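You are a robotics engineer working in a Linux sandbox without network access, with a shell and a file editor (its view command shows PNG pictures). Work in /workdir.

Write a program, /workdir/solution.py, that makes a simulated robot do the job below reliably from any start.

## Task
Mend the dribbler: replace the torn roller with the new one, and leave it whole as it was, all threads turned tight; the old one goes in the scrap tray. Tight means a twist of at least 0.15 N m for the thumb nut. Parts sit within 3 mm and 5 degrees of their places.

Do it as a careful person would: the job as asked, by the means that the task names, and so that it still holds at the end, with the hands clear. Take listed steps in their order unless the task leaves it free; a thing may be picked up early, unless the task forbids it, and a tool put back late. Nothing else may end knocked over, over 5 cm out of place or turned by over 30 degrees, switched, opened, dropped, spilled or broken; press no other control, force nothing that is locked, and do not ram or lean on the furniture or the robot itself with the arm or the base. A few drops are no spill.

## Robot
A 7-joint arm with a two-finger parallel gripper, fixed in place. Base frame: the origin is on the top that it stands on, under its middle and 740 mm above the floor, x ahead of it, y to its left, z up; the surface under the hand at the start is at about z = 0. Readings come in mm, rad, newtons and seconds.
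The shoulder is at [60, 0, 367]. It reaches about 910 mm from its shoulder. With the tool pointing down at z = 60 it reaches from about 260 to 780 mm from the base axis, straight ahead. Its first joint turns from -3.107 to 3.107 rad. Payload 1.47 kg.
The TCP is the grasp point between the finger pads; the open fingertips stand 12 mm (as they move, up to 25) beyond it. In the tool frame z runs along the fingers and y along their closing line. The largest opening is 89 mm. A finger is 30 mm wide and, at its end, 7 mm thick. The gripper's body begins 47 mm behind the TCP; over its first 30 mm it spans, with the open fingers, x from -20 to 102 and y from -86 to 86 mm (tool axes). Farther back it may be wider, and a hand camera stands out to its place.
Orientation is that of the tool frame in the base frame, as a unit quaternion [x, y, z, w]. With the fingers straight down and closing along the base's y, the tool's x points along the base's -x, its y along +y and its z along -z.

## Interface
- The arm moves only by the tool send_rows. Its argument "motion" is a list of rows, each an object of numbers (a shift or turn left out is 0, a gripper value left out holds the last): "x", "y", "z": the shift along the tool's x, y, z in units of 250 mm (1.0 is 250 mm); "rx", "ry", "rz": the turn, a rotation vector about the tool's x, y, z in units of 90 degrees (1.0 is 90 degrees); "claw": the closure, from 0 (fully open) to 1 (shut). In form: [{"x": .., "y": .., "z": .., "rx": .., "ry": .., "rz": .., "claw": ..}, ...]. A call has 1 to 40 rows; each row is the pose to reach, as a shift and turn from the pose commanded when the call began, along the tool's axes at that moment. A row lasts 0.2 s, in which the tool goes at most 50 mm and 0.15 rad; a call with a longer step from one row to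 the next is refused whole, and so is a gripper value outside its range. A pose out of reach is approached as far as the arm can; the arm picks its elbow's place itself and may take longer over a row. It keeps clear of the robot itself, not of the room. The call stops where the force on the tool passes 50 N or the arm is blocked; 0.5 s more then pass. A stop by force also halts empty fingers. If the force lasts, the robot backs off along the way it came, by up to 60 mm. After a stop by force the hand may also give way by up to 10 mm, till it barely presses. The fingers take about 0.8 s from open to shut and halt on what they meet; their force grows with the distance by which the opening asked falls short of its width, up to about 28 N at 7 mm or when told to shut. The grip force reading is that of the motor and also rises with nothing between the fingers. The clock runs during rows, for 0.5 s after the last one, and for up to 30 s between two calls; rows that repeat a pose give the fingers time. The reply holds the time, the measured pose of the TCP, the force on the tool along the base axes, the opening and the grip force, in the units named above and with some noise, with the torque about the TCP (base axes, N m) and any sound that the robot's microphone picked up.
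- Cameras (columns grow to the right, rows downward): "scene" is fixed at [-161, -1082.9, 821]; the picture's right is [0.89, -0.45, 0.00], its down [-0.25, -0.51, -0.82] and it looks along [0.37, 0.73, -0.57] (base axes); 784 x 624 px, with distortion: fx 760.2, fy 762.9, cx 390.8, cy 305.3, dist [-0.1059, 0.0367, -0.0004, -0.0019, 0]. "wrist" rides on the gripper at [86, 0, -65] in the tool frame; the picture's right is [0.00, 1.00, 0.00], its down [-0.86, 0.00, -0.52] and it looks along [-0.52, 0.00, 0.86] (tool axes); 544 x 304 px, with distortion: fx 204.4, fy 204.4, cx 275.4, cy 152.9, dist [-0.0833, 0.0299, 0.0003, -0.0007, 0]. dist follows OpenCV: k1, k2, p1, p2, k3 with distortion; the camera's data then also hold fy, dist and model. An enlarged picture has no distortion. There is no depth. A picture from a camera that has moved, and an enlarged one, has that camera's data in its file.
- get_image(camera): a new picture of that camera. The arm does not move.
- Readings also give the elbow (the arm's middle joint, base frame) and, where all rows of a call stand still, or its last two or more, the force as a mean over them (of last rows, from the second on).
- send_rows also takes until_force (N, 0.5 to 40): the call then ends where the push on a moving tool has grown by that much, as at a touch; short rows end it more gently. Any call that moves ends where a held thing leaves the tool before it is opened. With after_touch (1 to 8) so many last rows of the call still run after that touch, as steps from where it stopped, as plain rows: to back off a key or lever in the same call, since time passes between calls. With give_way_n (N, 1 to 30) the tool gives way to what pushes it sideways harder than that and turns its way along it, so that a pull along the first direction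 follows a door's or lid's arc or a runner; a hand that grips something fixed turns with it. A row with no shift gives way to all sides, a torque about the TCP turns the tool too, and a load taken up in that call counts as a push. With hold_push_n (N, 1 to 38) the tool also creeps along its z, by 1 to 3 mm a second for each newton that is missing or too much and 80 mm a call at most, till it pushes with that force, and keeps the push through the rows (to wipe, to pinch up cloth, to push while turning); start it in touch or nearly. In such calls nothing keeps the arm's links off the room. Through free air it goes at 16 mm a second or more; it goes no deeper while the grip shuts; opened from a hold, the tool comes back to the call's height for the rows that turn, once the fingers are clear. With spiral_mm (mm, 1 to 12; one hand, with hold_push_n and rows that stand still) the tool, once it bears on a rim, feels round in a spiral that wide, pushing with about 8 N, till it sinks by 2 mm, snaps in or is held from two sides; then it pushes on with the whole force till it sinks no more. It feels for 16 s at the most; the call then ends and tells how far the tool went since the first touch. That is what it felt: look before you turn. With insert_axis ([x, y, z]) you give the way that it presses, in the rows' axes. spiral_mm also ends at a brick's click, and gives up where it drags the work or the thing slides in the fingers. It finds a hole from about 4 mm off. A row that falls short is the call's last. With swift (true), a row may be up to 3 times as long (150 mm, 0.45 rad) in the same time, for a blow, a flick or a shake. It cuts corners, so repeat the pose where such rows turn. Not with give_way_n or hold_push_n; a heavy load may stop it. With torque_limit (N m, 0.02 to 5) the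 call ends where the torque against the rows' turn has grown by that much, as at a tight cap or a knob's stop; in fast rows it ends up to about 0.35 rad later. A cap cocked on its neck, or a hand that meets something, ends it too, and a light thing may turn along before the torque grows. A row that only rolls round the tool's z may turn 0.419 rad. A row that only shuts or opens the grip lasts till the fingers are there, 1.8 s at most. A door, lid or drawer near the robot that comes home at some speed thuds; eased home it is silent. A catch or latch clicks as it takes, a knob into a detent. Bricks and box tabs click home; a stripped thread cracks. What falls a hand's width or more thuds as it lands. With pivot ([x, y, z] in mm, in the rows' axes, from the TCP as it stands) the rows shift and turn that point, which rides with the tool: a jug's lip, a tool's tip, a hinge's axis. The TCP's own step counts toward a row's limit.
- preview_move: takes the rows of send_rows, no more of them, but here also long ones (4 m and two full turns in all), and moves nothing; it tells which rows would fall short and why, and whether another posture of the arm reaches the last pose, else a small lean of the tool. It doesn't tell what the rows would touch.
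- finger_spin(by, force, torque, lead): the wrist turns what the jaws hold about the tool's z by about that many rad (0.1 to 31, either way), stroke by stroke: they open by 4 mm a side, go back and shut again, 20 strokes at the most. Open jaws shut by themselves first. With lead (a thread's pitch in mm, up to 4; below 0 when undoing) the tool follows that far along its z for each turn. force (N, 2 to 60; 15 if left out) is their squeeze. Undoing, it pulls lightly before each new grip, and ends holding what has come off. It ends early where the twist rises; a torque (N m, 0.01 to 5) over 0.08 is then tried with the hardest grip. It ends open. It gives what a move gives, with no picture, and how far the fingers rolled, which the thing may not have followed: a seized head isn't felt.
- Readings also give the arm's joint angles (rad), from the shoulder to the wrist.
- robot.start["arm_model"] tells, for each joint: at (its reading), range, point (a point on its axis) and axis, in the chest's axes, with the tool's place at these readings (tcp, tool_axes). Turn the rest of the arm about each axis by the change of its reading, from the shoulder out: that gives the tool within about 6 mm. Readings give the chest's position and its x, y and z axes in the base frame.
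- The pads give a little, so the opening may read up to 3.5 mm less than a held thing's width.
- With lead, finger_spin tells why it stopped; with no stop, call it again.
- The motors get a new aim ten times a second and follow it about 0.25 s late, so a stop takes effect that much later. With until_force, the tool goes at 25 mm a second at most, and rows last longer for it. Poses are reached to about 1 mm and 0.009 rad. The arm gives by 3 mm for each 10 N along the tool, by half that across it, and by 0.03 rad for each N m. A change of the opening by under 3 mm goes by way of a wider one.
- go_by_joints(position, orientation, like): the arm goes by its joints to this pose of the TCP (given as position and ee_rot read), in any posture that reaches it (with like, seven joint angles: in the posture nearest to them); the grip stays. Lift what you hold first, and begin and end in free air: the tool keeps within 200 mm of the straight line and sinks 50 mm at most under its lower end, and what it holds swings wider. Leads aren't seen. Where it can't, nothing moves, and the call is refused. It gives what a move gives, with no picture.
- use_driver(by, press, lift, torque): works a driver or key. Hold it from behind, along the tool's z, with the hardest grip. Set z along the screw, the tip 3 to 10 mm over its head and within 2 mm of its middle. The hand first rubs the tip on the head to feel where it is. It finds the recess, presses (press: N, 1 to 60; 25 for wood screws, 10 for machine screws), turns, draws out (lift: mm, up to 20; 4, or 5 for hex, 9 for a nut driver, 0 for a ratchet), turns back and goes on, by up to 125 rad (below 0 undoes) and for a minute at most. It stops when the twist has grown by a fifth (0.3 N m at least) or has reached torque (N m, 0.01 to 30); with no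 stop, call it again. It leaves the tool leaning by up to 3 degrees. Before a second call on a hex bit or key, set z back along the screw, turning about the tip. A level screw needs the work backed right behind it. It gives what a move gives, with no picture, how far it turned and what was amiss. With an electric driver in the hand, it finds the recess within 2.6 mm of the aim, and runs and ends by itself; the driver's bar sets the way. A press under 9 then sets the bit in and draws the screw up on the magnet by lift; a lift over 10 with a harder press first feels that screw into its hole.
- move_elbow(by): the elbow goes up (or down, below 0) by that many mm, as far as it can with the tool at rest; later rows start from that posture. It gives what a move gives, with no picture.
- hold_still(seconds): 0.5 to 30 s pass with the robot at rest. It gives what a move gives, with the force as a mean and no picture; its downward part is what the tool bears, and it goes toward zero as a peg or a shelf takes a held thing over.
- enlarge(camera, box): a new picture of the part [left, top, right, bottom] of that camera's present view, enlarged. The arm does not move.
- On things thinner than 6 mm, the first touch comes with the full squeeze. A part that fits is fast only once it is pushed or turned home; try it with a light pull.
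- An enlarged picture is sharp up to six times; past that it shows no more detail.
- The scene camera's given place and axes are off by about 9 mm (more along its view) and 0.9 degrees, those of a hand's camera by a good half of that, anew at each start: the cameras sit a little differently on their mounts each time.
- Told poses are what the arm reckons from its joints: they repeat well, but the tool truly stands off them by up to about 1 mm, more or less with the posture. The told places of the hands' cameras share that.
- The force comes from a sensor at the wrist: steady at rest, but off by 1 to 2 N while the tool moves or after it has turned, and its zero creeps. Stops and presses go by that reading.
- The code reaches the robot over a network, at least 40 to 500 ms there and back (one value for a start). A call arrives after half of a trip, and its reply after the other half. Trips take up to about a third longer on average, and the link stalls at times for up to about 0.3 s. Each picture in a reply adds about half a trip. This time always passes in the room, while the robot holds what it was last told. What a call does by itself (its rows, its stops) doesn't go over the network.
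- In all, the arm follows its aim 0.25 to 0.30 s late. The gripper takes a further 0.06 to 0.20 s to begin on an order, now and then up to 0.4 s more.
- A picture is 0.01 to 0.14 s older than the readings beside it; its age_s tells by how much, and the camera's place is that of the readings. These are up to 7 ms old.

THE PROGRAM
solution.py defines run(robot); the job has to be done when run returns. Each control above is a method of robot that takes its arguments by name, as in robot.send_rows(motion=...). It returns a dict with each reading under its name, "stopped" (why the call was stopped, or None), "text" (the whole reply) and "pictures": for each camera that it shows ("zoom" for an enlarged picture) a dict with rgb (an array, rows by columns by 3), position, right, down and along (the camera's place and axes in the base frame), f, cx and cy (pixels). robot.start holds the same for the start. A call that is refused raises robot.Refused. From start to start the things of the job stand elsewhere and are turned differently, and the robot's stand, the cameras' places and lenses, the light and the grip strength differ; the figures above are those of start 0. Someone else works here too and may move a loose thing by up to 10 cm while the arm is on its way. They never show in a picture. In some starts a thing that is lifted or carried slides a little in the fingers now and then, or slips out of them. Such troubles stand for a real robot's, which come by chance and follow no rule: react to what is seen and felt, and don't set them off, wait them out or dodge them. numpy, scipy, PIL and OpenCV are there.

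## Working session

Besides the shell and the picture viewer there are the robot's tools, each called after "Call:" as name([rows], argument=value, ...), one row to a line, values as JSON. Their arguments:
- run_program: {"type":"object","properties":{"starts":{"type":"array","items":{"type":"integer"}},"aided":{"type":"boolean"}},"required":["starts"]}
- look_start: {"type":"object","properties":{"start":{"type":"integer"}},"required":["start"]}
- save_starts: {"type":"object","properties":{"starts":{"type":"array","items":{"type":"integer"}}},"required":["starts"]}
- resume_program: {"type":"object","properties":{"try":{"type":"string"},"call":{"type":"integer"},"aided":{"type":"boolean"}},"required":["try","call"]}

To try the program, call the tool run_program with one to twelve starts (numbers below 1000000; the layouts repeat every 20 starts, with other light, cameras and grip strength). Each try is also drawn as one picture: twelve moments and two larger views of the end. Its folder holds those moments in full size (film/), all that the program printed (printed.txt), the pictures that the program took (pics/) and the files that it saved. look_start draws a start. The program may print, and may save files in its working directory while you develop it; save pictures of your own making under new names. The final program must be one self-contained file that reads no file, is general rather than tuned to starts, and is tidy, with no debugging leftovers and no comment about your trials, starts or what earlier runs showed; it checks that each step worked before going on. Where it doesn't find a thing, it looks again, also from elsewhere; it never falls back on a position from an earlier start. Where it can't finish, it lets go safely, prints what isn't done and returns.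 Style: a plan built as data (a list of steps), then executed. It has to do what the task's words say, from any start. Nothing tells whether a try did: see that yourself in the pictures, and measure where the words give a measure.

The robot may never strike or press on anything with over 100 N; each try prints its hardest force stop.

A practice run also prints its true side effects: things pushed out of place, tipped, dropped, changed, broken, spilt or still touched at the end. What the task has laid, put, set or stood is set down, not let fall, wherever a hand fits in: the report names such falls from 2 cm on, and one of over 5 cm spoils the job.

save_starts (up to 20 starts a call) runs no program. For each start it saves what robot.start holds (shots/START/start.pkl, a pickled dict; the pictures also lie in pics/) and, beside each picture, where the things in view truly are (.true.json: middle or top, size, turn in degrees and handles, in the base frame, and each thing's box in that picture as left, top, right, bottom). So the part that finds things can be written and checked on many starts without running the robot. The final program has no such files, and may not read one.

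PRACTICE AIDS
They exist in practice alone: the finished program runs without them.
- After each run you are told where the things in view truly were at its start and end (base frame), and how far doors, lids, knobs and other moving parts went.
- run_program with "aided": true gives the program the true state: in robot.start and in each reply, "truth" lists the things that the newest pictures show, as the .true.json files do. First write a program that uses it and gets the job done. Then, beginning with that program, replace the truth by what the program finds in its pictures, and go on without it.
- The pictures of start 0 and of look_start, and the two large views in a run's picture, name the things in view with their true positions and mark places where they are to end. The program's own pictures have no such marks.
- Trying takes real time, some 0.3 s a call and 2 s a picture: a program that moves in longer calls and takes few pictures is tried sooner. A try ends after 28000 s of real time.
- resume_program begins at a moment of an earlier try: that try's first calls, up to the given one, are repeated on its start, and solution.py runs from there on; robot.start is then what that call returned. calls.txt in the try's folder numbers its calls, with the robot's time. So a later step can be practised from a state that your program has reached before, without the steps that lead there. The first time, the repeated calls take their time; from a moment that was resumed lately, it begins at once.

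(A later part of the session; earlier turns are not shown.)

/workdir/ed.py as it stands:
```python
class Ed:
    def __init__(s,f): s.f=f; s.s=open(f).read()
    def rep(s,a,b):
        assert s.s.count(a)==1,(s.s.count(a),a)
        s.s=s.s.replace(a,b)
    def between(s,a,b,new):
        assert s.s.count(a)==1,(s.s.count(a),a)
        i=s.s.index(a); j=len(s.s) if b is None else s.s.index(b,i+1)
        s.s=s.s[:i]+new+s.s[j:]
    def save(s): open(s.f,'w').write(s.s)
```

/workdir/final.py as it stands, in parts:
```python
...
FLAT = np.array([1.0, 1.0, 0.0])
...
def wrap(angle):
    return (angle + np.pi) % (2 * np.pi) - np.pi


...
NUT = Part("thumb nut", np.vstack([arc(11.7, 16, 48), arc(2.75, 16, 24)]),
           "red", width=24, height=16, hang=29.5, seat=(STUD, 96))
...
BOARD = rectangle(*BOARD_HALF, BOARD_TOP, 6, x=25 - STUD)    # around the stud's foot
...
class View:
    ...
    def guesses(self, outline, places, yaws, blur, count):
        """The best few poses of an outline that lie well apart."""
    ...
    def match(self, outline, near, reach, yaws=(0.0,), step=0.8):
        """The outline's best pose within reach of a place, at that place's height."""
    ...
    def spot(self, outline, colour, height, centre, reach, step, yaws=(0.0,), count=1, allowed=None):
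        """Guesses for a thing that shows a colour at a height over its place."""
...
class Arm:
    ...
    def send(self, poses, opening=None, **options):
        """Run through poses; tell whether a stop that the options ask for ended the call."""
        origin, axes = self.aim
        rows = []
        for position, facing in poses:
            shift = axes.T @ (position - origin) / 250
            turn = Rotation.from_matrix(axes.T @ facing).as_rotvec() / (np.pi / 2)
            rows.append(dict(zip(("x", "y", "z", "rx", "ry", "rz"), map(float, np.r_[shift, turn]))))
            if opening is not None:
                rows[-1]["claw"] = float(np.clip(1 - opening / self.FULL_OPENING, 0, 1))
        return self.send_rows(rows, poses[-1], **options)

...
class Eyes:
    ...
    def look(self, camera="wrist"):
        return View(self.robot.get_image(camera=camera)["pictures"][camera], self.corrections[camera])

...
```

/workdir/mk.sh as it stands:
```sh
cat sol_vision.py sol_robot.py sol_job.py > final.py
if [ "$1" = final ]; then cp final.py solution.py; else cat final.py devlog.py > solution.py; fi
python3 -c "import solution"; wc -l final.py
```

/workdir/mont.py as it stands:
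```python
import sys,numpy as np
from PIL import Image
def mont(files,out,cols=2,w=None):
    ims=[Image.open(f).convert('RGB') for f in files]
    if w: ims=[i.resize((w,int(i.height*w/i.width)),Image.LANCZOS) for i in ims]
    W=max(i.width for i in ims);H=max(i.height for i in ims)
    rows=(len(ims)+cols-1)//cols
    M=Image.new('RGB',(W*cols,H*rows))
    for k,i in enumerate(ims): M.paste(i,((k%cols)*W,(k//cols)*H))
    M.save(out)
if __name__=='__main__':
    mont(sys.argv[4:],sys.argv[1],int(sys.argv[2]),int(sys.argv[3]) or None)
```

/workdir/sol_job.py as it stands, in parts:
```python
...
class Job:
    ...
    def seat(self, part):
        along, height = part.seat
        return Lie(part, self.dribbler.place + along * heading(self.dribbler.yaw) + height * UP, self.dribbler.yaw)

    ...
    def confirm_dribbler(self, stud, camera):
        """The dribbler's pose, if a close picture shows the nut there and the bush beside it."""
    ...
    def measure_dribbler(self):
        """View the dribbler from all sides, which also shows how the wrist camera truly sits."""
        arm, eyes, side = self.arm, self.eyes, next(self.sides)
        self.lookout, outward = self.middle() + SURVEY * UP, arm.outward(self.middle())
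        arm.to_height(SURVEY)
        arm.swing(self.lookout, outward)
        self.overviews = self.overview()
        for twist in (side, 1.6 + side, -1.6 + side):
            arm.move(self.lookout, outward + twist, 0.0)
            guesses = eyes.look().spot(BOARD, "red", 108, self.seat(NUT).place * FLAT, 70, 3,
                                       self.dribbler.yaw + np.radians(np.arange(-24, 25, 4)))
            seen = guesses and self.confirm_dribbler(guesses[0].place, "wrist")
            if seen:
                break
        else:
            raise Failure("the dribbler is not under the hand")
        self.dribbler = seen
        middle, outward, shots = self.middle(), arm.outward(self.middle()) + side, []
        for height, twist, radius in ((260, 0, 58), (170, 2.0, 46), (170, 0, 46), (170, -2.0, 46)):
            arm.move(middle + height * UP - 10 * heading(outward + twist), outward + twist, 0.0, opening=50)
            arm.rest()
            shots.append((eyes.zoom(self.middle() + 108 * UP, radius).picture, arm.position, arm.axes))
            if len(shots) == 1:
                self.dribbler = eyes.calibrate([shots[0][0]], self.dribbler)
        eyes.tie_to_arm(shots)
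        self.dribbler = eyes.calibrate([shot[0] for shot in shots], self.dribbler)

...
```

```bash
cd /workdir && cat > e26.py <<'EOF'
from ed import Ed
j = Ed("sol_job.py")
j.rep('''            guesses = eyes.look().spot(BOARD, "red", 108, self.seat(NUT).place * FLAT, 70, 3,
                                       self.dribbler.yaw + np.radians(np.arange(-24, 25, 4)))
            seen = guesses and self.confirm_dribbler(guesses[0].place, "wrist")
            if seen:
                break
''', '''            yaws = self.dribbler.yaw + np.radians(np.arange(-24, 25, 4))
            board = eyes.look().match(BOARD, self.seat(NUT).place * FLAT, 70, yaws, step=3)
            seen = board.score > 0.6 and self.confirm_dribbler(board.place, "wrist")
            if seen and abs(wrap(seen.yaw - board.yaw)) < 0.15:
                break
''')
j.save()
EOF
python3 e26.py && sh mk.sh final && awk 'length>120' final.py | wc -l && sed -n 270,282p sol_job.py && grep -n "#" final.py | sed 's/.*#/#/' | head -80
```

```text
1572 final.py
0
            for view in views:
                yield view, "wrist"
            yield self.view_from_above(around, 300, side), "wrist"
            yield self.eyes.look("scene"), "scene"
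            for twist in (1.7, -1.7):
                yield self.view_from_above(around, SURVEY, twist), "wrist"
                yield self.eyes.look("scene"), "scene"

        return next(filter(None, (finder(view, camera) for view, camera in more())), None)

    def find_tray(self, around, views=()):
        tray = self.search(self.tray_in, around, views)
        if not tray:
# how and where a loose part lies
# ---------------------------------------------------------------- geometry
# An outline is a list of points on a thing's edges, each with the edge's direction and a bulge:
# the flank of a cylinder is given by its axis, and appears that far to the side.
# ---------------------------------------------------------------- the things of the job
# between the fingers
# the TCP's height over the part's foot in an upright grip
# its place on the dribbler: along from the shaft, and height
# how far it runs toward its yaw, unless it is round
# the least agreement of its outline with a picture
# where the corners of slanted fingers go, toward its yaw
# the turn that takes it toward upright
# from end to end, if it can also be gripped so
# from the shaft to the stud
# height of the shaft and the stud
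# the nut's way down the stud
# The other ways in which a part can lie. One on its side has its foot toward its yaw.
# around the stud's foot
# from its lower edge's middle
# ---------------------------------------------------------------- pictures
# a round part is gripped across its slope
# only the colour tells one roller from the other
# ---------------------------------------------------------------- the arm
# this needs a bent wrist
# keeps the turn of one call under half a round
# ---------------------------------------------------------------- the cameras
# ---------------------------------------------------------------- room on the table
# There may be a wall where the map ends, and where the bare table ends behind the dribbler.
# Unknown things are taken to rise from their edges; only the leaflet is tall.
# the robot's stand
# ---------------------------------------------------------------- the job
# the TCP's height for wide views, well over the leaflet
# the TCP's height for passing the leaflet
# what travels stays this high, over the dribbler
# from the TCP to the middle of the closed pads
# in the tool frame
# the wrist camera in the tool frame
# for gripping near, far or beside something tall
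# the most that the hand can lean over the table
# yaws off outward that suit that lean
# N m to reach on the nut, in turn
# N m that the nut must then bear, safely over the 0.15 asked
# A held part, how it lay, its place in the tool frame, its yaw less the tool's, and the tool's lean at the grip.
# How a part lies, the tool's yaw and lean, how far off the middle it grips, and the room that the hand then has.
# a place over the dribbler, and the first views from there
# how loose parts lay in those views
# each new try at measuring looks from other sides
# the present grip is not good enough for fitting
# yaws at which the hand failed to get a loose part
# parts off the dribbler, where they were last known
# loose parts that may lie elsewhere, and any way up
# ---- places
# ---- moving about
# go round the robot
# ---- finding things
# the motor there looks much like a roller
# what is not on the table may have slid back down its pin
# ---- taking and leaving parts
# what is not on its pin is on the table
# a roller's ends are alike
# the most that it can have sunk
# ---- fitting parts
# Seen from the camera's side, a part that has sunk looks shifted toward that side.
# the spiral leaves the tool leaning a little
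# ---- the thread
# The sensor's zero shifts over a long stroke, so a short one has to bear the stop out.
# ---- trouble
# it has likely slid down its pin
# The steps after a vital one depend on it.
```

Call:
run_program(starts=[623,630,642,661,684,705,727,748,766,789])

```text
start 623: the program ran to its end; ended at 544 s after 299 calls; force stops 0; side effects: none; picture: runs/041_start623/film.png
truly, at the start (base frame, mm): new roller middle [422.0, -195.0, 28.0], turned 142.0 degrees; drive gear middle [421.0, -39.0, 84.0], turned -45.0 degrees; side plate middle [438.0, -56.0, 98.0], turned -45.0 degrees; thumb nut middle [455.0, -73.0, 104.0], turned -45.0 degrees; torn roller middle [421.0, -39.0, 49.0], turned -45.0 degrees; scrap tray top [291.0, 121.0, 4.0], turned -82.0 degrees; leaflet middle [586.0, 158.0, 133.0], turned -47.0 degrees
truly, at the end (base frame, mm): new roller middle [421.0, -39.0, 49.0], turned 126.0 degrees; drive gear middle [421.0, -39.0, 84.0], turned -18.0 degrees; side plate middle [438.0, -56.0, 98.0], turned -45.0 degrees; thumb nut middle [455.0, -73.0, 104.0], turned 128.0 degrees; torn roller middle [307.0, 130.0, 32.0], turned 15.0 degrees; scrap tray top [291.0, 121.0, 4.0], turned -82.0 degrees; leaflet middle [586.0, 158.0, 133.0], turned -47.0 degrees; scrap tray middle [291.0, 121.0, 15.0], turned -82.0 degrees
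take the torn roller off: the part slipped out of the fingers
The dribbler is mended and the torn roller is in the scrap tray.

start 630: the program ran to its end; ended at 656 s after 349 calls; force stops 0; side effects: none; picture: runs/041_start630/film.png
truly, at the start (base frame, mm): new roller middle [82.0, -473.0, 28.0], turned -166.0 degrees; drive gear middle [220.0, -325.0, 84.0], turned -90.0 degrees; side plate middle [220.0, -349.0, 98.0], turned -90.0 degrees; thumb nut middle [220.0, -373.0, 104.0], turned -90.0 degrees; torn roller middle [220.0, -325.0, 49.0], turned -90.0 degrees; scrap tray top [167.0, -173.0, 4.0], turned -67.0 degrees; leaflet middle [381.0, -471.0, 133.0], turned -94.0 degrees; scrap tray middle [167.0, -173.0, 15.0], turned -67.0 degrees
truly, at the end (base frame, mm): new roller middle [220.0, -325.0, 49.0], turned -168.0 degrees; drive gear middle [220.0, -325.0, 84.0], turned -90.0 degrees; side plate middle [220.0, -350.0, 98.0], turned -90.0 degrees; thumb nut middle [220.0, -373.0, 104.0], turned 87.0 degrees; torn roller middle [186.0, -202.0, 32.0], turned -58.0 degrees; scrap tray top [167.0, -173.0, 4.0], turned -67.0 degrees; leaflet middle [381.0, -471.0, 133.0], turned -94.0 degrees; scrap tray middle [167.0, -173.0, 15.0], turned -67.0 degrees
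The dribbler is mended and the torn roller is in the scrap tray.

start 642: the program ran to its end; ended at 506 s after 301 calls; force stops 0; side effects: none; picture: runs/041_start642/film.png
truly, at the start (base frame, mm): new roller middle [294.0, -248.0, 28.0], turned -167.0 degrees; drive gear middle [230.0, -425.0, 84.0], turned 90.0 degrees; side plate middle [230.0, -401.0, 98.0], turned 90.0 degrees; thumb nut middle [230.0, -377.0, 104.0], turned 90.0 degrees; torn roller middle [230.0, -425.0, 49.0], turned 90.0 degrees; scrap tray top [304.0, -597.0, 4.0], turned 117.0 degrees; leaflet middle [-36.0, -467.0, 133.0], turned 98.0 degrees
truly, at the end (base frame, mm): new roller middle [230.0, -425.0, 49.0], turned 150.0 degrees; drive gear middle [230.0, -425.0, 84.0], turned 90.0 degrees; side plate middle [230.0, -401.0, 98.0], turned 89.0 degrees; thumb nut middle [230.0, -377.0, 104.0], turned -99.0 degrees; torn roller middle [303.0, -593.0, 32.0], turned 112.0 degrees; scrap tray top [304.0, -598.0, 4.0], turned 117.0 degrees; leaflet middle [-36.0, -467.0, 133.0], turned 98.0 degrees; scrap tray middle [304.0, -598.0, 15.0], turned 117.0 degrees
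The dribbler is mended and the torn roller is in the scrap tray.

start 661: the program ran to its end; ended at 573 s after 317 calls; force stops 0; side effects: none; picture: runs/041_start661/film.png
truly, at the start (base frame, mm): new roller middle [430.0, -73.0, 28.0], turned -117.0 degrees; drive gear middle [385.0, -145.0, 84.0], turned -45.0 degrees; side plate middle [402.0, -162.0, 98.0], turned -45.0 degrees; thumb nut middle [419.0, -179.0, 104.0], turned -45.0 degrees; torn roller middle [385.0, -145.0, 49.0], turned -45.0 degrees; scrap tray top [313.0, -30.0, 4.0], turned -64.0 degrees; leaflet middle [550.0, 50.0, 133.0], turned -51.0 degrees
truly, at the end (base frame, mm): new roller middle [386.0, -145.0, 49.0], turned 156.0 degrees; drive gear middle [385.0, -145.0, 84.0], turned -45.0 degrees; side plate middle [403.0, -162.0, 98.0], turned -45.0 degrees; thumb nut middle [419.0, -179.0, 104.0], turned 130.0 degrees; torn roller middle [338.0, -29.0, 32.0], turned -6.0 degrees; scrap tray top [313.0, -30.0, 4.0], turned -64.0 degrees; scrap tray middle [313.0, -30.0, 15.0], turned -64.0 degrees; leaflet middle [550.0, 50.0, 133.0], turned -51.0 degrees
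The dribbler is mended and the torn roller is in the scrap tray.

start 684: the program ran to its end; ended at 591 s after 323 calls; force stops 0; side effects: none; picture: runs/041_start684/film.png
truly, at the start (base frame, mm): new roller middle [468.0, 157.0, 28.0], turned -95.0 degrees; drive gear middle [325.0, 170.0, 84.0], turned 0.0 degrees; side plate middle [349.0, 170.0, 98.0], turned 0.0 degrees; thumb nut middle [373.0, 170.0, 104.0], turned 0.0 degrees; torn roller middle [325.0, 170.0, 49.0], turned 0.0 degrees; scrap tray top [196.0, 141.0, 4.0], turned 8.0 degrees
truly, at the end (base frame, mm): new roller middle [325.0, 170.0, 49.0], turned -107.0 degrees; drive gear middle [325.0, 170.0, 84.0], turned -84.0 degrees; side plate middle [349.0, 170.0, 98.0], turned 0.0 degrees; thumb nut middle [373.0, 170.0, 104.0], turned 83.0 degrees; torn roller middle [217.0, 171.0, 32.0], turned 48.0 degrees; scrap tray top [196.0, 141.0, 4.0], turned 8.0 degrees; scrap tray middle [196.0, 141.0, 15.0], turned 8.0 degrees; leaflet middle [325.0, 418.0, 133.0], turned -3.0 degrees
The dribbler is mended and the torn roller is in the scrap tray.

start 705: the program ran to its end; ended at 443 s after 295 calls; force stops 0; side effects: none; picture: runs/041_start705/film.png
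truly, at the start (base frame, mm): new roller middle [431.0, -187.0, 28.0], turned -14.0 degrees; drive gear middle [527.0, -145.0, 84.0], turned -45.0 degrees; side plate middle [544.0, -162.0, 98.0], turned -45.0 degrees; thumb nut middle [561.0, -179.0, 104.0], turned -45.0 degrees; torn roller middle [527.0, -145.0, 49.0], turned -45.0 degrees; scrap tray top [409.0, 35.0, 4.0], turned -72.0 degrees; scrap tray middle [409.0, 35.0, 15.0], turned -72.0 degrees; leaflet middle [719.0, 71.0, 133.0], turned -51.0 degrees
truly, at the end (base frame, mm): new roller middle [527.0, -145.0, 49.0], turned 4.0 degrees; drive gear middle [527.0, -145.0, 84.0], turned -52.0 degrees; side plate middle [544.0, -162.0, 98.0], turned -45.0 degrees; thumb nut middle [561.0, -179.0, 104.0], turned 122.0 degrees; torn roller middle [409.0, 36.0, 32.0], turned 5.0 degrees; scrap tray top [409.0, 35.0, 4.0], turned -72.0 degrees; leaflet middle [719.0, 71.0, 133.0], turned -51.0 degrees; scrap tray middle [409.0, 35.0, 15.0], turned -72.0 degrees
The dribbler is mended and the torn roller is in the scrap tray.

start 727: the program ran to its end; ended at 511 s after 296 calls; force stops 0; side effects: none; picture: runs/041_start727/film.png
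truly, at the start (base frame, mm): new roller middle [371.0, -68.0, 28.0], turned -43.0 degrees; drive gear middle [492.0, -180.0, 84.0], turned -45.0 degrees; side plate middle [508.0, -197.0, 98.0], turned -45.0 degrees; thumb nut middle [525.0, -214.0, 104.0], turned -45.0 degrees; torn roller middle [492.0, -180.0, 49.0], turned -45.0 degrees; scrap tray top [289.0, -126.0, 4.0], turned -43.0 degrees; scrap tray middle [289.0, -126.0, 15.0], turned -43.0 degrees
truly, at the end (base frame, mm): new roller middle [492.0, -180.0, 49.0], turned -76.0 degrees; drive gear middle [491.0, -180.0, 84.0], turned -45.0 degrees; side plate middle [509.0, -197.0, 98.0], turned -45.0 degrees; thumb nut middle [525.0, -214.0, 104.0], turned 121.0 degrees; torn roller middle [306.0, -134.0, 32.0], turned -33.0 degrees; scrap tray top [289.0, -126.0, 4.0], turned -43.0 degrees; leaflet middle [692.0, -127.0, 133.0], turned -37.0 degrees; scrap tray middle [289.0, -126.0, 15.0], turned -43.0 degrees
The dribbler is mended and the torn roller is in the scrap tray.

start 748: the program ran to its end; ended at 504 s after 295 calls; force stops 0; side effects: none; picture: runs/041_start748/film.png
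truly, at the start (base frame, mm): new roller middle [194.0, -470.0, 28.0], turned -135.0 degrees; drive gear middle [170.0, -325.0, 84.0], turned -90.0 degrees; side plate middle [170.0, -349.0, 98.0], turned -90.0 degrees; thumb nut middle [170.0, -373.0, 104.0], turned -90.0 degrees; torn roller middle [170.0, -325.0, 49.0], turned -90.0 degrees; scrap tray top [176.0, -166.0, 4.0], turned -79.0 degrees
truly, at the end (base frame, mm): new roller middle [170.0, -325.0, 49.0], turned -151.0 degrees; drive gear middle [170.0, -325.0, 84.0], turned -90.0 degrees; side plate middle [170.0, -349.0, 98.0], turned -90.0 degrees; thumb nut middle [170.0, -373.0, 104.0], turned 91.0 degrees; torn roller middle [199.0, -193.0, 32.0], turned -49.0 degrees; scrap tray top [176.0, -166.0, 4.0], turned -79.0 degrees; scrap tray middle [176.0, -166.0, 15.0], turned -79.0 degrees; leaflet middle [451.0, -329.0, 133.0], turned -103.0 degrees
The dribbler is mended and the torn roller is in the scrap tray.

start 766: the program ran to its end; ended at 628 s after 347 calls; force stops 0; side effects: none; picture: runs/041_start766/film.png
truly, at the start (base frame, mm): new roller middle [539.0, -274.0, 28.0], turned 95.0 degrees; drive gear middle [491.0, -110.0, 84.0], turned -45.0 degrees; side plate middle [508.0, -127.0, 98.0], turned -45.0 degrees; thumb nut middle [525.0, -144.0, 104.0], turned -45.0 degrees; torn roller middle [491.0, -110.0, 49.0], turned -45.0 degrees; scrap tray top [349.0, 39.0, 4.0], turned -61.0 degrees
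truly, at the end (base frame, mm): new roller middle [492.0, -110.0, 49.0], turned 80.0 degrees; drive gear middle [491.0, -110.0, 84.0], turned -37.0 degrees; side plate middle [509.0, -127.0, 98.0], turned -45.0 degrees; thumb nut middle [525.0, -144.0, 104.0], turned 123.0 degrees; torn roller middle [353.0, 42.0, 32.0], turned 9.0 degrees; scrap tray top [350.0, 41.0, 4.0], turned -60.0 degrees; leaflet middle [698.0, 41.0, 133.0], turned -49.0 degrees; scrap tray middle [350.0, 41.0, 15.0], turned -60.0 degrees
fit the side plate: the fingers met something on their way down to the side plate
The dribbler is mended and the torn roller is in the scrap tray.

start 789: the program ran to its end; ended at 804 s after 423 calls; force stops 0; side effects: none; picture: runs/041_start789/film.png
truly, at the start (base frame, mm): new roller middle [739.0, -339.0, 28.0], turned 19.0 degrees; drive gear middle [527.0, -145.0, 84.0], turned -45.0 degrees; side plate middle [544.0, -162.0, 98.0], turned -45.0 degrees; thumb nut middle [561.0, -179.0, 104.0], turned -45.0 degrees; torn roller middle [527.0, -145.0, 49.0], turned -45.0 degrees; scrap tray top [315.0, -52.0, 4.0], turned -63.0 degrees; leaflet middle [703.0, 51.0, 133.0], turned -35.0 degrees; scrap tray middle [315.0, -52.0, 15.0], turned -63.0 degrees
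truly, at the end (base frame, mm): new roller middle [527.0, -144.0, 49.0], turned -18.0 degrees; drive gear middle [527.0, -145.0, 84.0], turned -45.0 degrees; side plate middle [544.0, -162.0, 98.0], turned -45.0 degrees; thumb nut middle [346.0, -129.0, 12.0], turned -32.0 degrees; torn roller middle [335.0, -51.0, 32.0], turned -10.0 degrees; scrap tray top [315.0, -51.0, 4.0], turned -63.0 degrees; scrap tray middle [315.0, -51.0, 15.0], turned -63.0 degrees; leaflet middle [703.0, 51.0, 133.0], turned -35.0 degrees
lay the thumb nut aside: the part slipped out of the fingers
start the thumb nut on its thread: the part slipped out of the fingers
start the thumb nut on its thread: the fingers met something on their way down to the thumb nut
start the thumb nut on its thread: the fingers met something on their way down to the thumb nut
start the thumb nut on its thread: the fingers met something on their way down to the thumb nut
start the thumb nut on its thread: the fingers met something on their way down to the thumb nut
start the thumb nut on its thread: the fingers met something on their way down to the thumb nut
Not done: start the thumb nut on its thread; run the thumb nut down; tighten the thumb nut; check the dribbler with the hand clear
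```

```bash
cd /workdir && cp final.py bak/final_041.py; tail -150 runs/041_start789/calls.txt | tr '\n' ';' | sed 's/send_rows/s/g'; echo; ls runs/041_start789/pics/*.png | xargs -n1 basename | tail -52 | tr '\n' ' '; python3 mont.py /tmp/a.png 5 380 $(ls runs/041_start789/pics/*.png | tail -45 | head -30)
```

```text
274 499.9 s enlarge;275 500.9 s s;276 501.9 s s;277 504.8 s s;278 506.1 s s;279 507.2 s s;280 508.9 s s;281 509.0 s enlarge;282 514.7 s s;283 514.9 s enlarge;284 515.9 s s;285 518.0 s s;286 519.3 s s;287 519.5 s enlarge;288 521.1 s s;289 522.6 s s;290 523.6 s s;291 523.7 s enlarge;292 524.9 s s;293 525.8 s s;294 528.0 s s;295 529.3 s s;296 530.2 s s;297 532.0 s s;298 532.1 s enlarge;299 536.8 s s;300 537.0 s enlarge;301 538.0 s s;302 540.5 s s;303 541.8 s s;304 542.0 s enlarge;305 543.8 s s;306 548.3 s s;307 549.2 s s;308 549.4 s enlarge;309 550.8 s move_elbow;310 554.7 s s;311 557.9 s s;312 558.0 s enlarge;313 562.0 s s;314 562.2 s enlarge;315 566.2 s s;316 566.4 s enlarge;317 574.4 s s;318 575.3 s s;319 575.5 s get_image;320 577.1 s s;321 578.0 s s;322 578.1 s get_image;323 583.0 s s;324 583.1 s enlarge;325 587.1 s s;326 587.3 s enlarge;327 591.3 s s;328 591.5 s enlarge;329 603.1 s s;330 605.2 s s;331 605.4 s enlarge;332 610.2 s s;333 610.4 s enlarge;334 611.4 s s;335 613.1 s s;336 614.4 s s;337 616.5 s s;338 618.3 s s;339 618.4 s enlarge;340 622.5 s s;341 622.6 s enlarge;342 626.6 s s;343 626.8 s enlarge;344 635.0 s s;345 635.9 s s;346 636.1 s get_image;347 637.7 s s;348 638.6 s s;349 638.8 s get_image;350 643.5 s s;351 643.7 s enlarge;352 647.7 s s;353 647.8 s enlarge;354 651.9 s s;355 652.0 s enlarge;356 663.5 s s;357 665.7 s s;358 665.8 s enlarge;359 670.6 s s;360 670.8 s enlarge;361 671.9 s s;362 673.5 s s;363 674.9 s s;364 677.0 s s;365 678.8 s s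;366 679.0 s enlarge;367 683.0 s s;368 683.2 s enlarge;369 687.2 s s;370 687.3 s enlarge;371 696.1 s s;372 698.2 s s;373 698.3 s enlarge;374 703.2 s s;375 703.3 s enlarge;376 704.4 s s;377 706.0 s s;378 707.1 s s;379 709.2 s s;380 711.0 s s;381 711.2 s enlarge;382 715.2 s s;383 715.4 s enlarge;384 719.4 s s;385 719.5 s enlarge;386 728.4 s s;387 730.5 s s;388 730.6 s enlarge;389 735.5 s s;390 735.6 s enlarge;391 736.7 s s;392 738.5 s s;393 739.5 s s;394 741.6 s s;395 743.5 s s;396 743.6 s enlarge;397 747.6 s s;398 747.8 s enlarge;399 751.8 s s;400 751.9 s enlarge;401 760.1 s s;402 761.0 s s;403 761.2 s get_image;404 762.8 s s;405 763.7 s s;406 763.9 s get_image;407 768.6 s s;408 768.8 s enlarge;409 772.8 s s;410 772.9 s enlarge;411 777.0 s s;412 777.1 s enlarge;413 788.1 s s;414 790.3 s s;415 790.5 s enlarge;416 795.4 s s;417 795.5 s enlarge;418 796.5 s s;419 798.3 s s;420 799.4 s s;421 801.5 s s;422 802.5 s s;423 803.8 s s;
307_zoom.png 309_zoom.png 314_zoom.png 318_zoom.png 325_zoom.png 327_zoom.png 331_zoom.png 336_zoom.png 343_zoom.png 345_zoom.png 349_zoom.png 354_zoom.png 358_zoom.png 360_zoom.png 362_zoom.png 365_wrist.png 369_wrist.png 371_zoom.png 373_zoom.png 375_zoom.png 378_zoom.png 381_zoom.png 387_zoom.png 389_zoom.png 391_zoom.png 394_wrist.png 397_wrist.png 400_zoom.png 402_zoom.png 404_zoom.png 407_zoom.png 409_zoom.png 416_zoom.png 418_zoom.png 420_zoom.png 423_zoom.png 425_zoom.png 431_zoom.png 434_zoom.png 436_zoom.png 439_zoom.png 441_zoom.png 447_zoom.png 449_zoom.png 451_zoom.png 455_wrist.png 458_wrist.png 460_zoom.png 462_zoom.png 464_zoom.png 467_zoom.png 469_zoom.png 
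```

View /tmp/a.png

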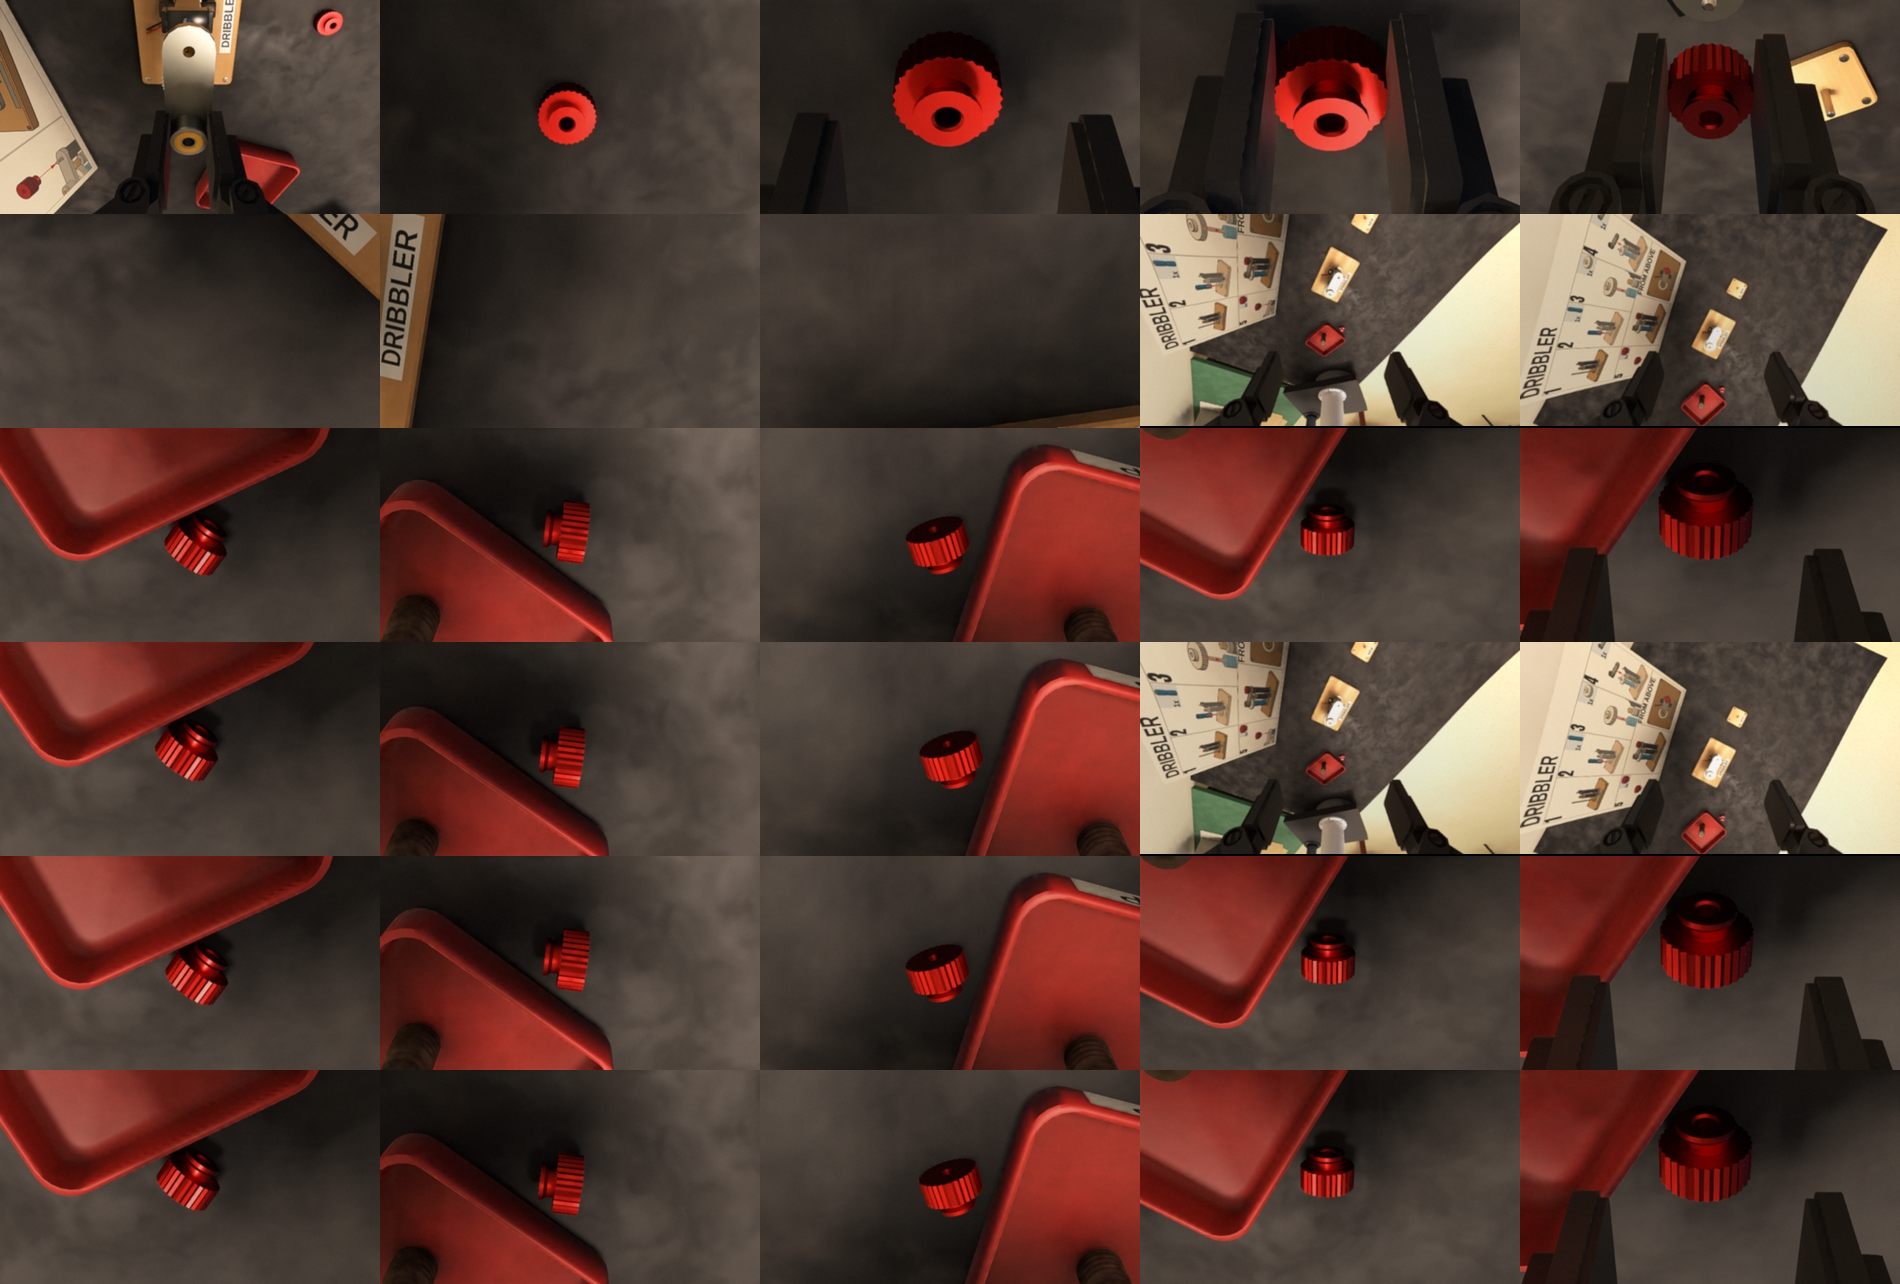

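```bash
cd /workdir && ls runs/041_start789/pics/*.png | xargs -n1 basename | head -60 | tr '\n' ' '; sed -n 88,160p runs/041_start789/calls.txt | tr '\n' ';' | sed 's/send_rows/s/g'; python3 mont.py /tmp/a.png 5 380 $(ls runs/041_start789/pics/*.png | sed -n 13,37p)
```

```text
000_scene.png 000_wrist.png 002_scene.png 003_zoom.png 009_wrist.png 012_wrist.png 015_wrist.png 016_zoom.png 019_zoom.png 023_zoom.png 027_zoom.png 031_zoom.png 034_wrist.png 035_scene.png 036_zoom.png 134_zoom.png 137_zoom.png 139_zoom.png 142_zoom.png 144_zoom.png 148_zoom.png 156_zoom.png 171_zoom.png 185_zoom.png 196_wrist.png 204_wrist.png 207_zoom.png 209_zoom.png 211_zoom.png 213_zoom.png 217_wrist.png 220_wrist.png 222_zoom.png 224_zoom.png 227_zoom.png 231_zoom.png 234_zoom.png 236_zoom.png 239_zoom.png 242_zoom.png 244_zoom.png 247_zoom.png 250_zoom.png 252_zoom.png 255_wrist.png 256_zoom.png 259_zoom.png 261_zoom.png 263_zoom.png 265_zoom.png 267_zoom.png 272_zoom.png 279_zoom.png 282_zoom.png 285_zoom.png 287_zoom.png 289_zoom.png 291_zoom.png 296_zoom.png 300_zoom.png 88 135.8 s s;89 138.9 s s;90 140.2 s s;91 141.9 s s;92 145.0 s s;93 145.9 s s;94 146.8 s s;95 147.7 s s;96 149.8 s s;97 152.9 s s;98 154.2 s s;99 155.1 s s;100 158.3 s s;101 159.2 s s;102 160.1 s s;103 161.0 s s;104 161.9 s s;105 166.7 s s;106 168.1 s s;107 169.4 s s;108 173.3 s s;109 173.5 s enlarge;110 177.5 s s;111 177.7 s enlarge;112 181.7 s s;113 181.8 s enlarge;114 190.0 s s;115 190.2 s enlarge;116 194.9 s s;117 195.1 s enlarge;118 196.1 s s;119 198.4 s s;120 199.7 s s;121 199.9 s enlarge;122 201.5 s s;123 202.6 s s;124 204.0 s s;125 207.0 s s;126 208.3 s s;127 210.0 s s;128 210.1 s enlarge;129 211.6 s s;130 213.9 s s;131 214.8 s s;132 216.6 s s;133 217.9 s s;134 219.4 s s;135 220.5 s s;136 222.8 s s;137 224.9 s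 s;138 227.8 s s;139 229.1 s s;140 229.9 s s;141 230.1 s enlarge;142 231.9 s s;143 234.2 s s;144 235.9 s s;145 238.0 s s;146 239.9 s s;147 242.0 s s;148 242.9 s s;149 244.5 s s;150 245.9 s s;151 248.9 s s;152 250.1 s s;153 250.9 s s;154 251.1 s enlarge;155 252.5 s s;156 254.3 s s;157 255.4 s s;158 257.9 s s;159 259.6 s s;160 263.9 s s;xargs: basename: terminated by signal 13
```

View /tmp/a.png

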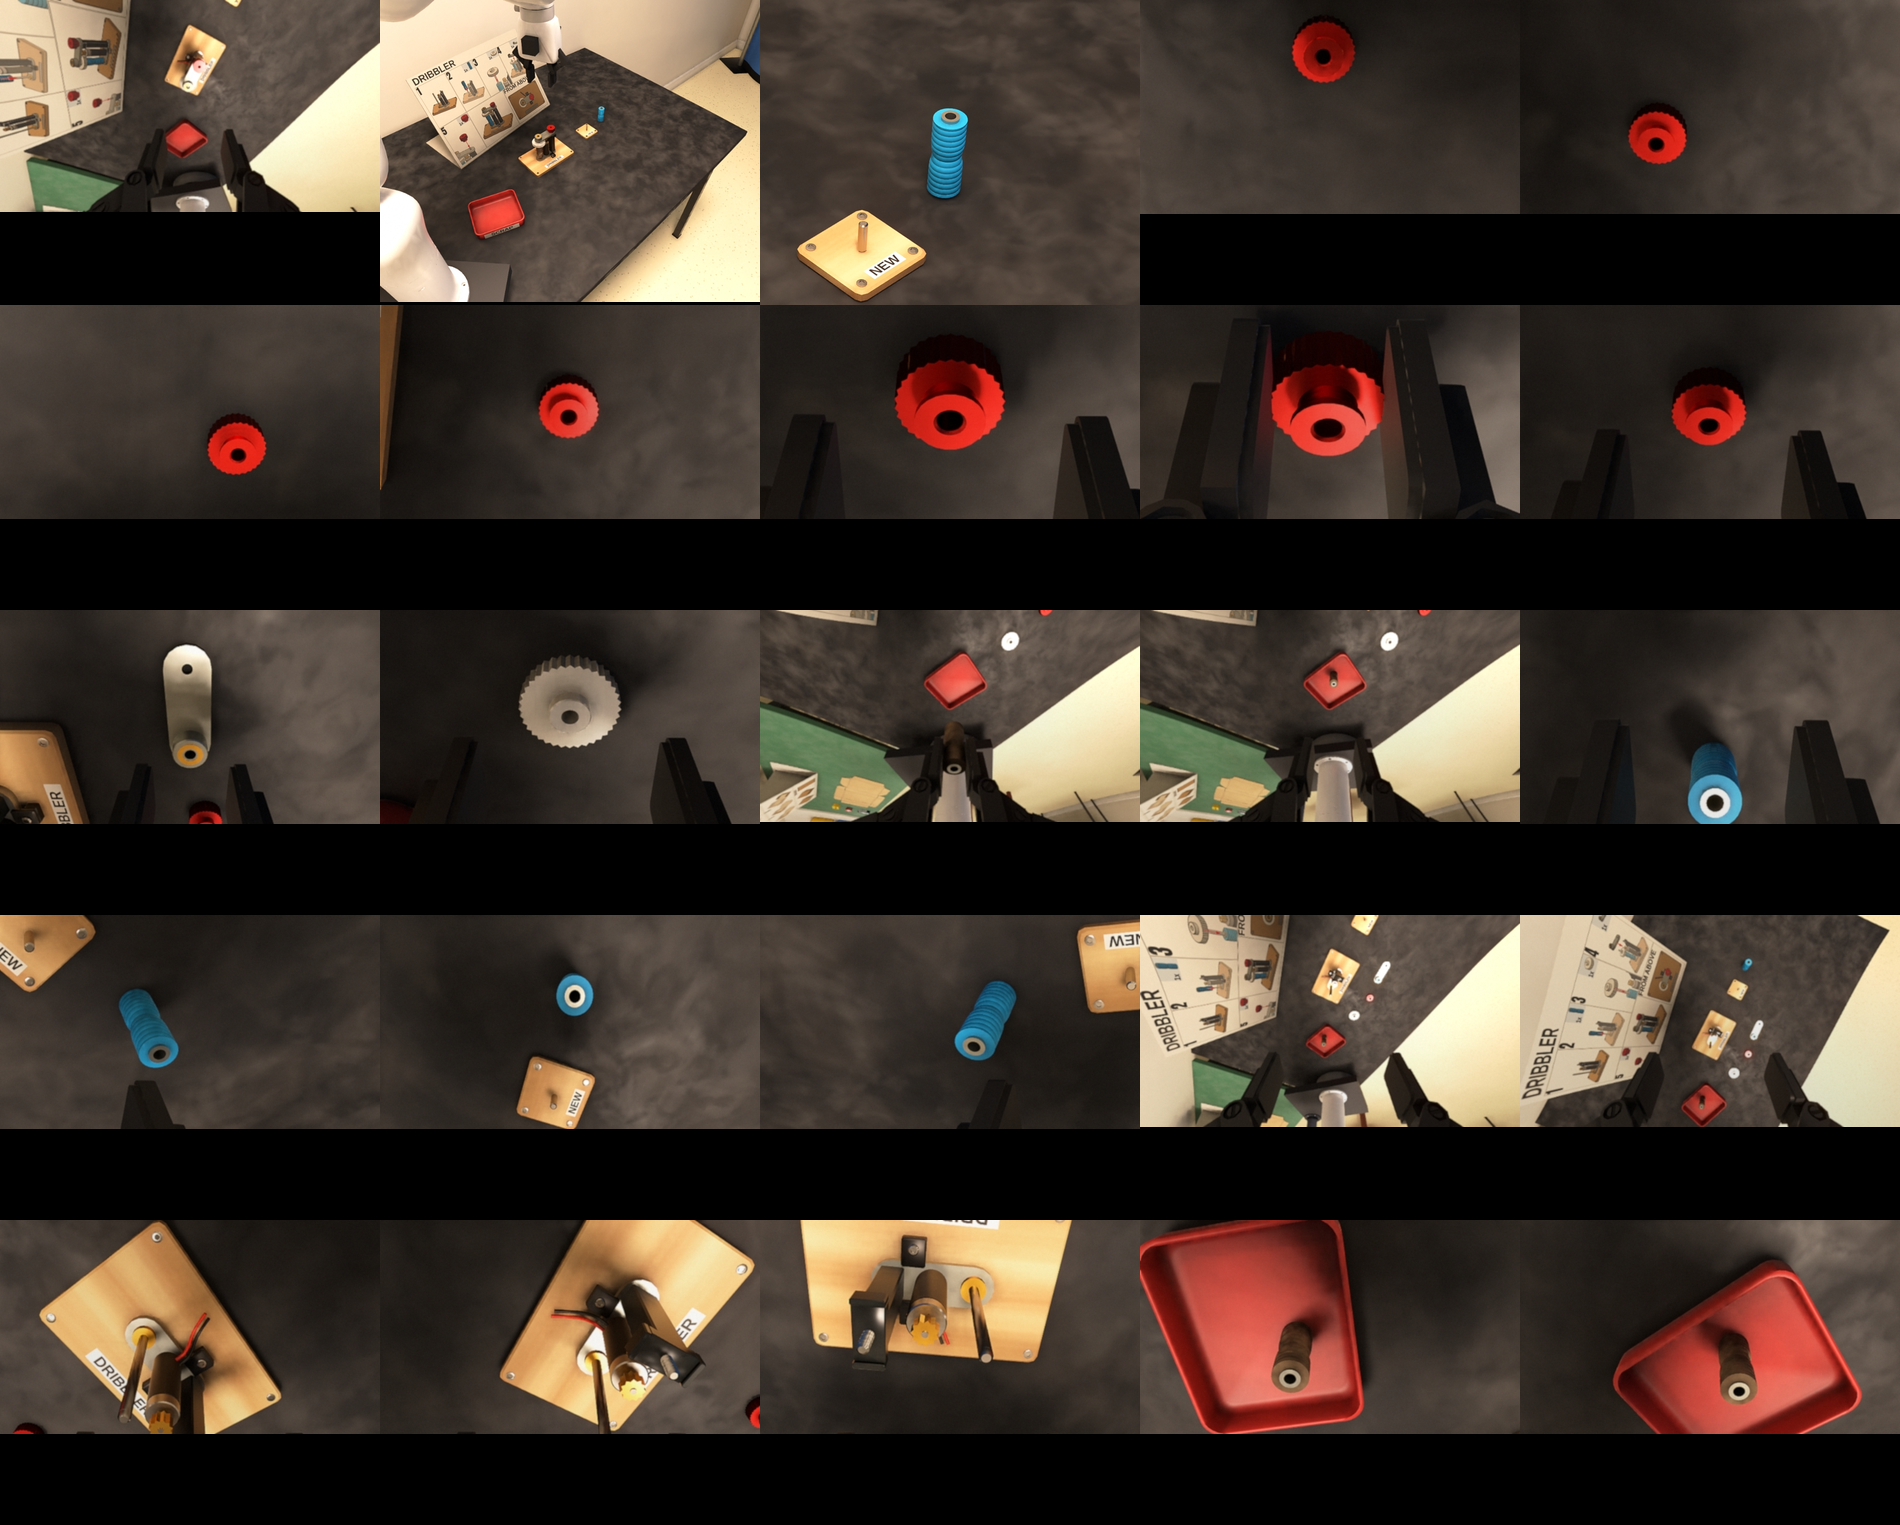

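```bash
cd /workdir && cat devlog.py | head -80; ls runs/036_start581 | head -8; head -30 runs/036_start581/match.txt; cat idchk.py | head -40
```

```text
# ---- development logging (not part of the final program)
import json, sys, traceback
class Log:
    def __init__(s,robot): s.robot=robot; s.start=robot.start; s.Refused=robot.Refused; s.f=open('log.jsonl','w'); s.n=0; s.last=robot.start
    def __getattr__(s,name):
        def f(**k):
            st=[x.name for x in traceback.extract_stack() if x.name not in('run','attempt','carry_out','f','send','send_rows','_run','<lambda>','<genexpr>','more','move')]
            tag='.'.join(st[st.index('run0')+1:] if 'run0' in st else st[-4:])
            r=getattr(s.robot,name)(**k); s.n+=1
            if 'position' in r: s.last=r
            pic=None
            for c,p in r.get('pictures',{}).items():
                pic=f'p{s.n:03d}_{tag}'
                cv2.imwrite(pic+'.png',p['rgb'][:,:,::-1])
                json.dump(dict(cam={a:(b.tolist() if hasattr(b,'tolist') else b) for a,b in p.items() if a!='rgb'},camera=k.get('camera'),truth=r.get('truth'),pos=s.last['position'],q=s.last['ee_rot'],w=s.last['grip_width'],fix=JOB[0].eyes.corrections['wrist'].tolist()),open(pic+'.json','w'))
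            s.f.write(json.dumps(dict(n=s.n,call=name,tag=tag,pic=pic,opt={a:b for a,b in k.items() if a!='motion'},**{a:r.get(a) for a in ('time','position','ee_rot','grip_width','gripper_force','contact_force','wrist_torque','joint angles','stopped','truth')},heard=[l for l in r['text'].split('\n') if 'heard' in l or 'sound' in l]))+'\n'); s.f.flush()
            return r
        return f
JOB=[]
_init=Job.__init__
def _i(s,r): JOB.append(s); _init(s,r)
Job.__init__=_i
_match=View.match
def _m(s,outline,near,reach,*a,**k):
    r=_match(s,outline,near,reach,*a,**k)
    open('match.txt','a').write(f"{JOB[0].arm.robot.n} {len(outline)} near {np.round(near,1)} d {np.round((r.place-near)[:2],1)} yaw {np.degrees(r.yaw):.1f} q {r.score:.2f}\n"); return r
View.match=_m
_run=run
def run0(robot): _run(robot)
def run(robot):
    L=Log(robot)
    try: run0(L)
    except Exception: print(traceback.format_exc()[-900:])
    print('t',L.last['time'],'calls',L.n)
calls.txt
film
film.png
log.jsonl
match.txt
p002_find_dribbler.look.json
p002_find_dribbler.look.png
p003_find_dribbler.confirm_dribbler.zoom.json
3 72 near [ 414.9 -164.9   96. ] d [2.3 2.2] yaw 0.0 q 0.94
14 72 near [ 431.3 -164.8   96. ] d [3.1 3.4] yaw 0.0 q 0.50
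17 72 near [ 416.3 -179.8   96. ] d [ 0.7 -2.7] yaw 0.0 q 0.76
20 72 near [ 416.2 -181.7   96. ] d [0.6 2.6] yaw 0.0 q 0.81
20 80 near [ 382.6 -147.3   91. ] d [-0.3  3.7] yaw 0.0 q 0.90
20 72 near [ 416.  -178.7   96. ] d [-0.  -0.1] yaw 0.0 q 0.83
20 80 near [ 382.6 -144.2   91. ] d [0.  0.1] yaw 0.0 q 0.88
29 72 near [ 415.9 -178.7   96. ] d [1.  1.3] yaw 0.0 q 0.83
29 80 near [ 382.6 -144.2   91. ] d [1.  1.3] yaw 0.0 q 0.88
29 72 near [ 415.9 -178.7   96. ] d [ 3.  -2.7] yaw 0.0 q 0.77
29 80 near [ 382.6 -144.2   91. ] d [ 3.1 -3. ] yaw 0.0 q 0.69
29 72 near [ 415.9 -178.7   96. ] d [1.  1.3] yaw 0.0 q 0.79
29 80 near [ 382.6 -144.2   91. ] d [0.9 1.4] yaw 0.0 q 0.83
29 72 near [ 415.9 -178.7   96. ] d [5.7 1.4] yaw 0.0 q 0.91
29 80 near [ 382.6 -144.2   91. ] d [5.7 1.4] yaw 0.0 q 0.76
29 72 near [ 419.3 -178.8   96. ] d [ 0.  -0.1] yaw 0.0 q 0.83
29 80 near [ 385.9 -144.3   91. ] d [-0.  0.] yaw 0.0 q 0.88
29 72 near [ 419.3 -178.8   96. ] d [-0.1  0.2] yaw 0.0 q 0.77
29 80 near [ 385.9 -144.3   91. ] d [ 0.  -0.1] yaw 0.0 q 0.69
29 72 near [ 419.3 -178.8   96. ] d [-0. -0.] yaw 0.0 q 0.79
29 80 near [ 385.9 -144.3   91. ] d [-0.1  0.1] yaw 0.0 q 0.83
29 72 near [ 419.3 -178.8   96. ] d [ 0.1 -0. ] yaw 0.0 q 0.91
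29 80 near [ 385.9 -144.3   91. ] d [0. 0.] yaw 0.0 q 0.76
29 80 near [518.3 -50.9   0. ] d [-40.9  42.2] yaw -51.9 q 0.52
29 80 near [518.3 -50.9   0. ] d [-39.  43.] yaw -51.5 q 0.69
29 64 near [317.6 -26.5   0. ] d [-1.7 -0.1] yaw 115.6 q 0.93
32 80 near [430.1 -74.    0. ] d [1.  0.9] yaw 0.0 q 0.98
32 80 near [431.1 -73.1   0. ] d [ 0. -0.] yaw 0.0 q 0.98
116 72 near [ 276.  -281.6    0. ] d [ 9.7 -2.4] yaw 0.0 q 0.05
116 72 near [ 285.7 -284.     0. ] d [-0.2  0.3] yaw 0.0 q 0.04
import pickle,sys,time,collections,numpy as np
from final import *
from shp import view,PARTS
R=pickle.load(open('tri.pkl','rb')); rng=np.random.default_rng(1)
for r in R:
    t=r['truth']; ok=r['dist'] is not None and r['dist']<45
    kind='neg' if not ok else 'std' if t['tilt'] in (0,90,180,169) else 'prop'
    if kind not in sys.argv[1] or r['n']%int(sys.argv[2]): continue
    V=Views([view(f)[0] for f in r['files']]); part=[p for p in PARTS.values() if p.name==r['part']][0]; t0=time.time()
    shapes=[part,*FALLEN[part]]+ON_EDGE*(part is PLATE and kind!='neg')
    near=r['near'] if kind=='neg' else np.r_[np.array(t['centre'][:2])+rng.uniform(-7,7,2),r['near'][2]]
    l=V.identify(shapes,near,kind!='neg')
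    res=None if not l else shapes.index(l.shape) if l.shape in shapes else 'P'
    print(kind,r['d'][5:].replace('start',''),r['n'],r['part'][:5],t and t['tilt'],'->',res,l and t and np.round(l.place-t['centre']).astype(int).tolist(),'%.0fs'%(time.time()-t0),flush=True)
```

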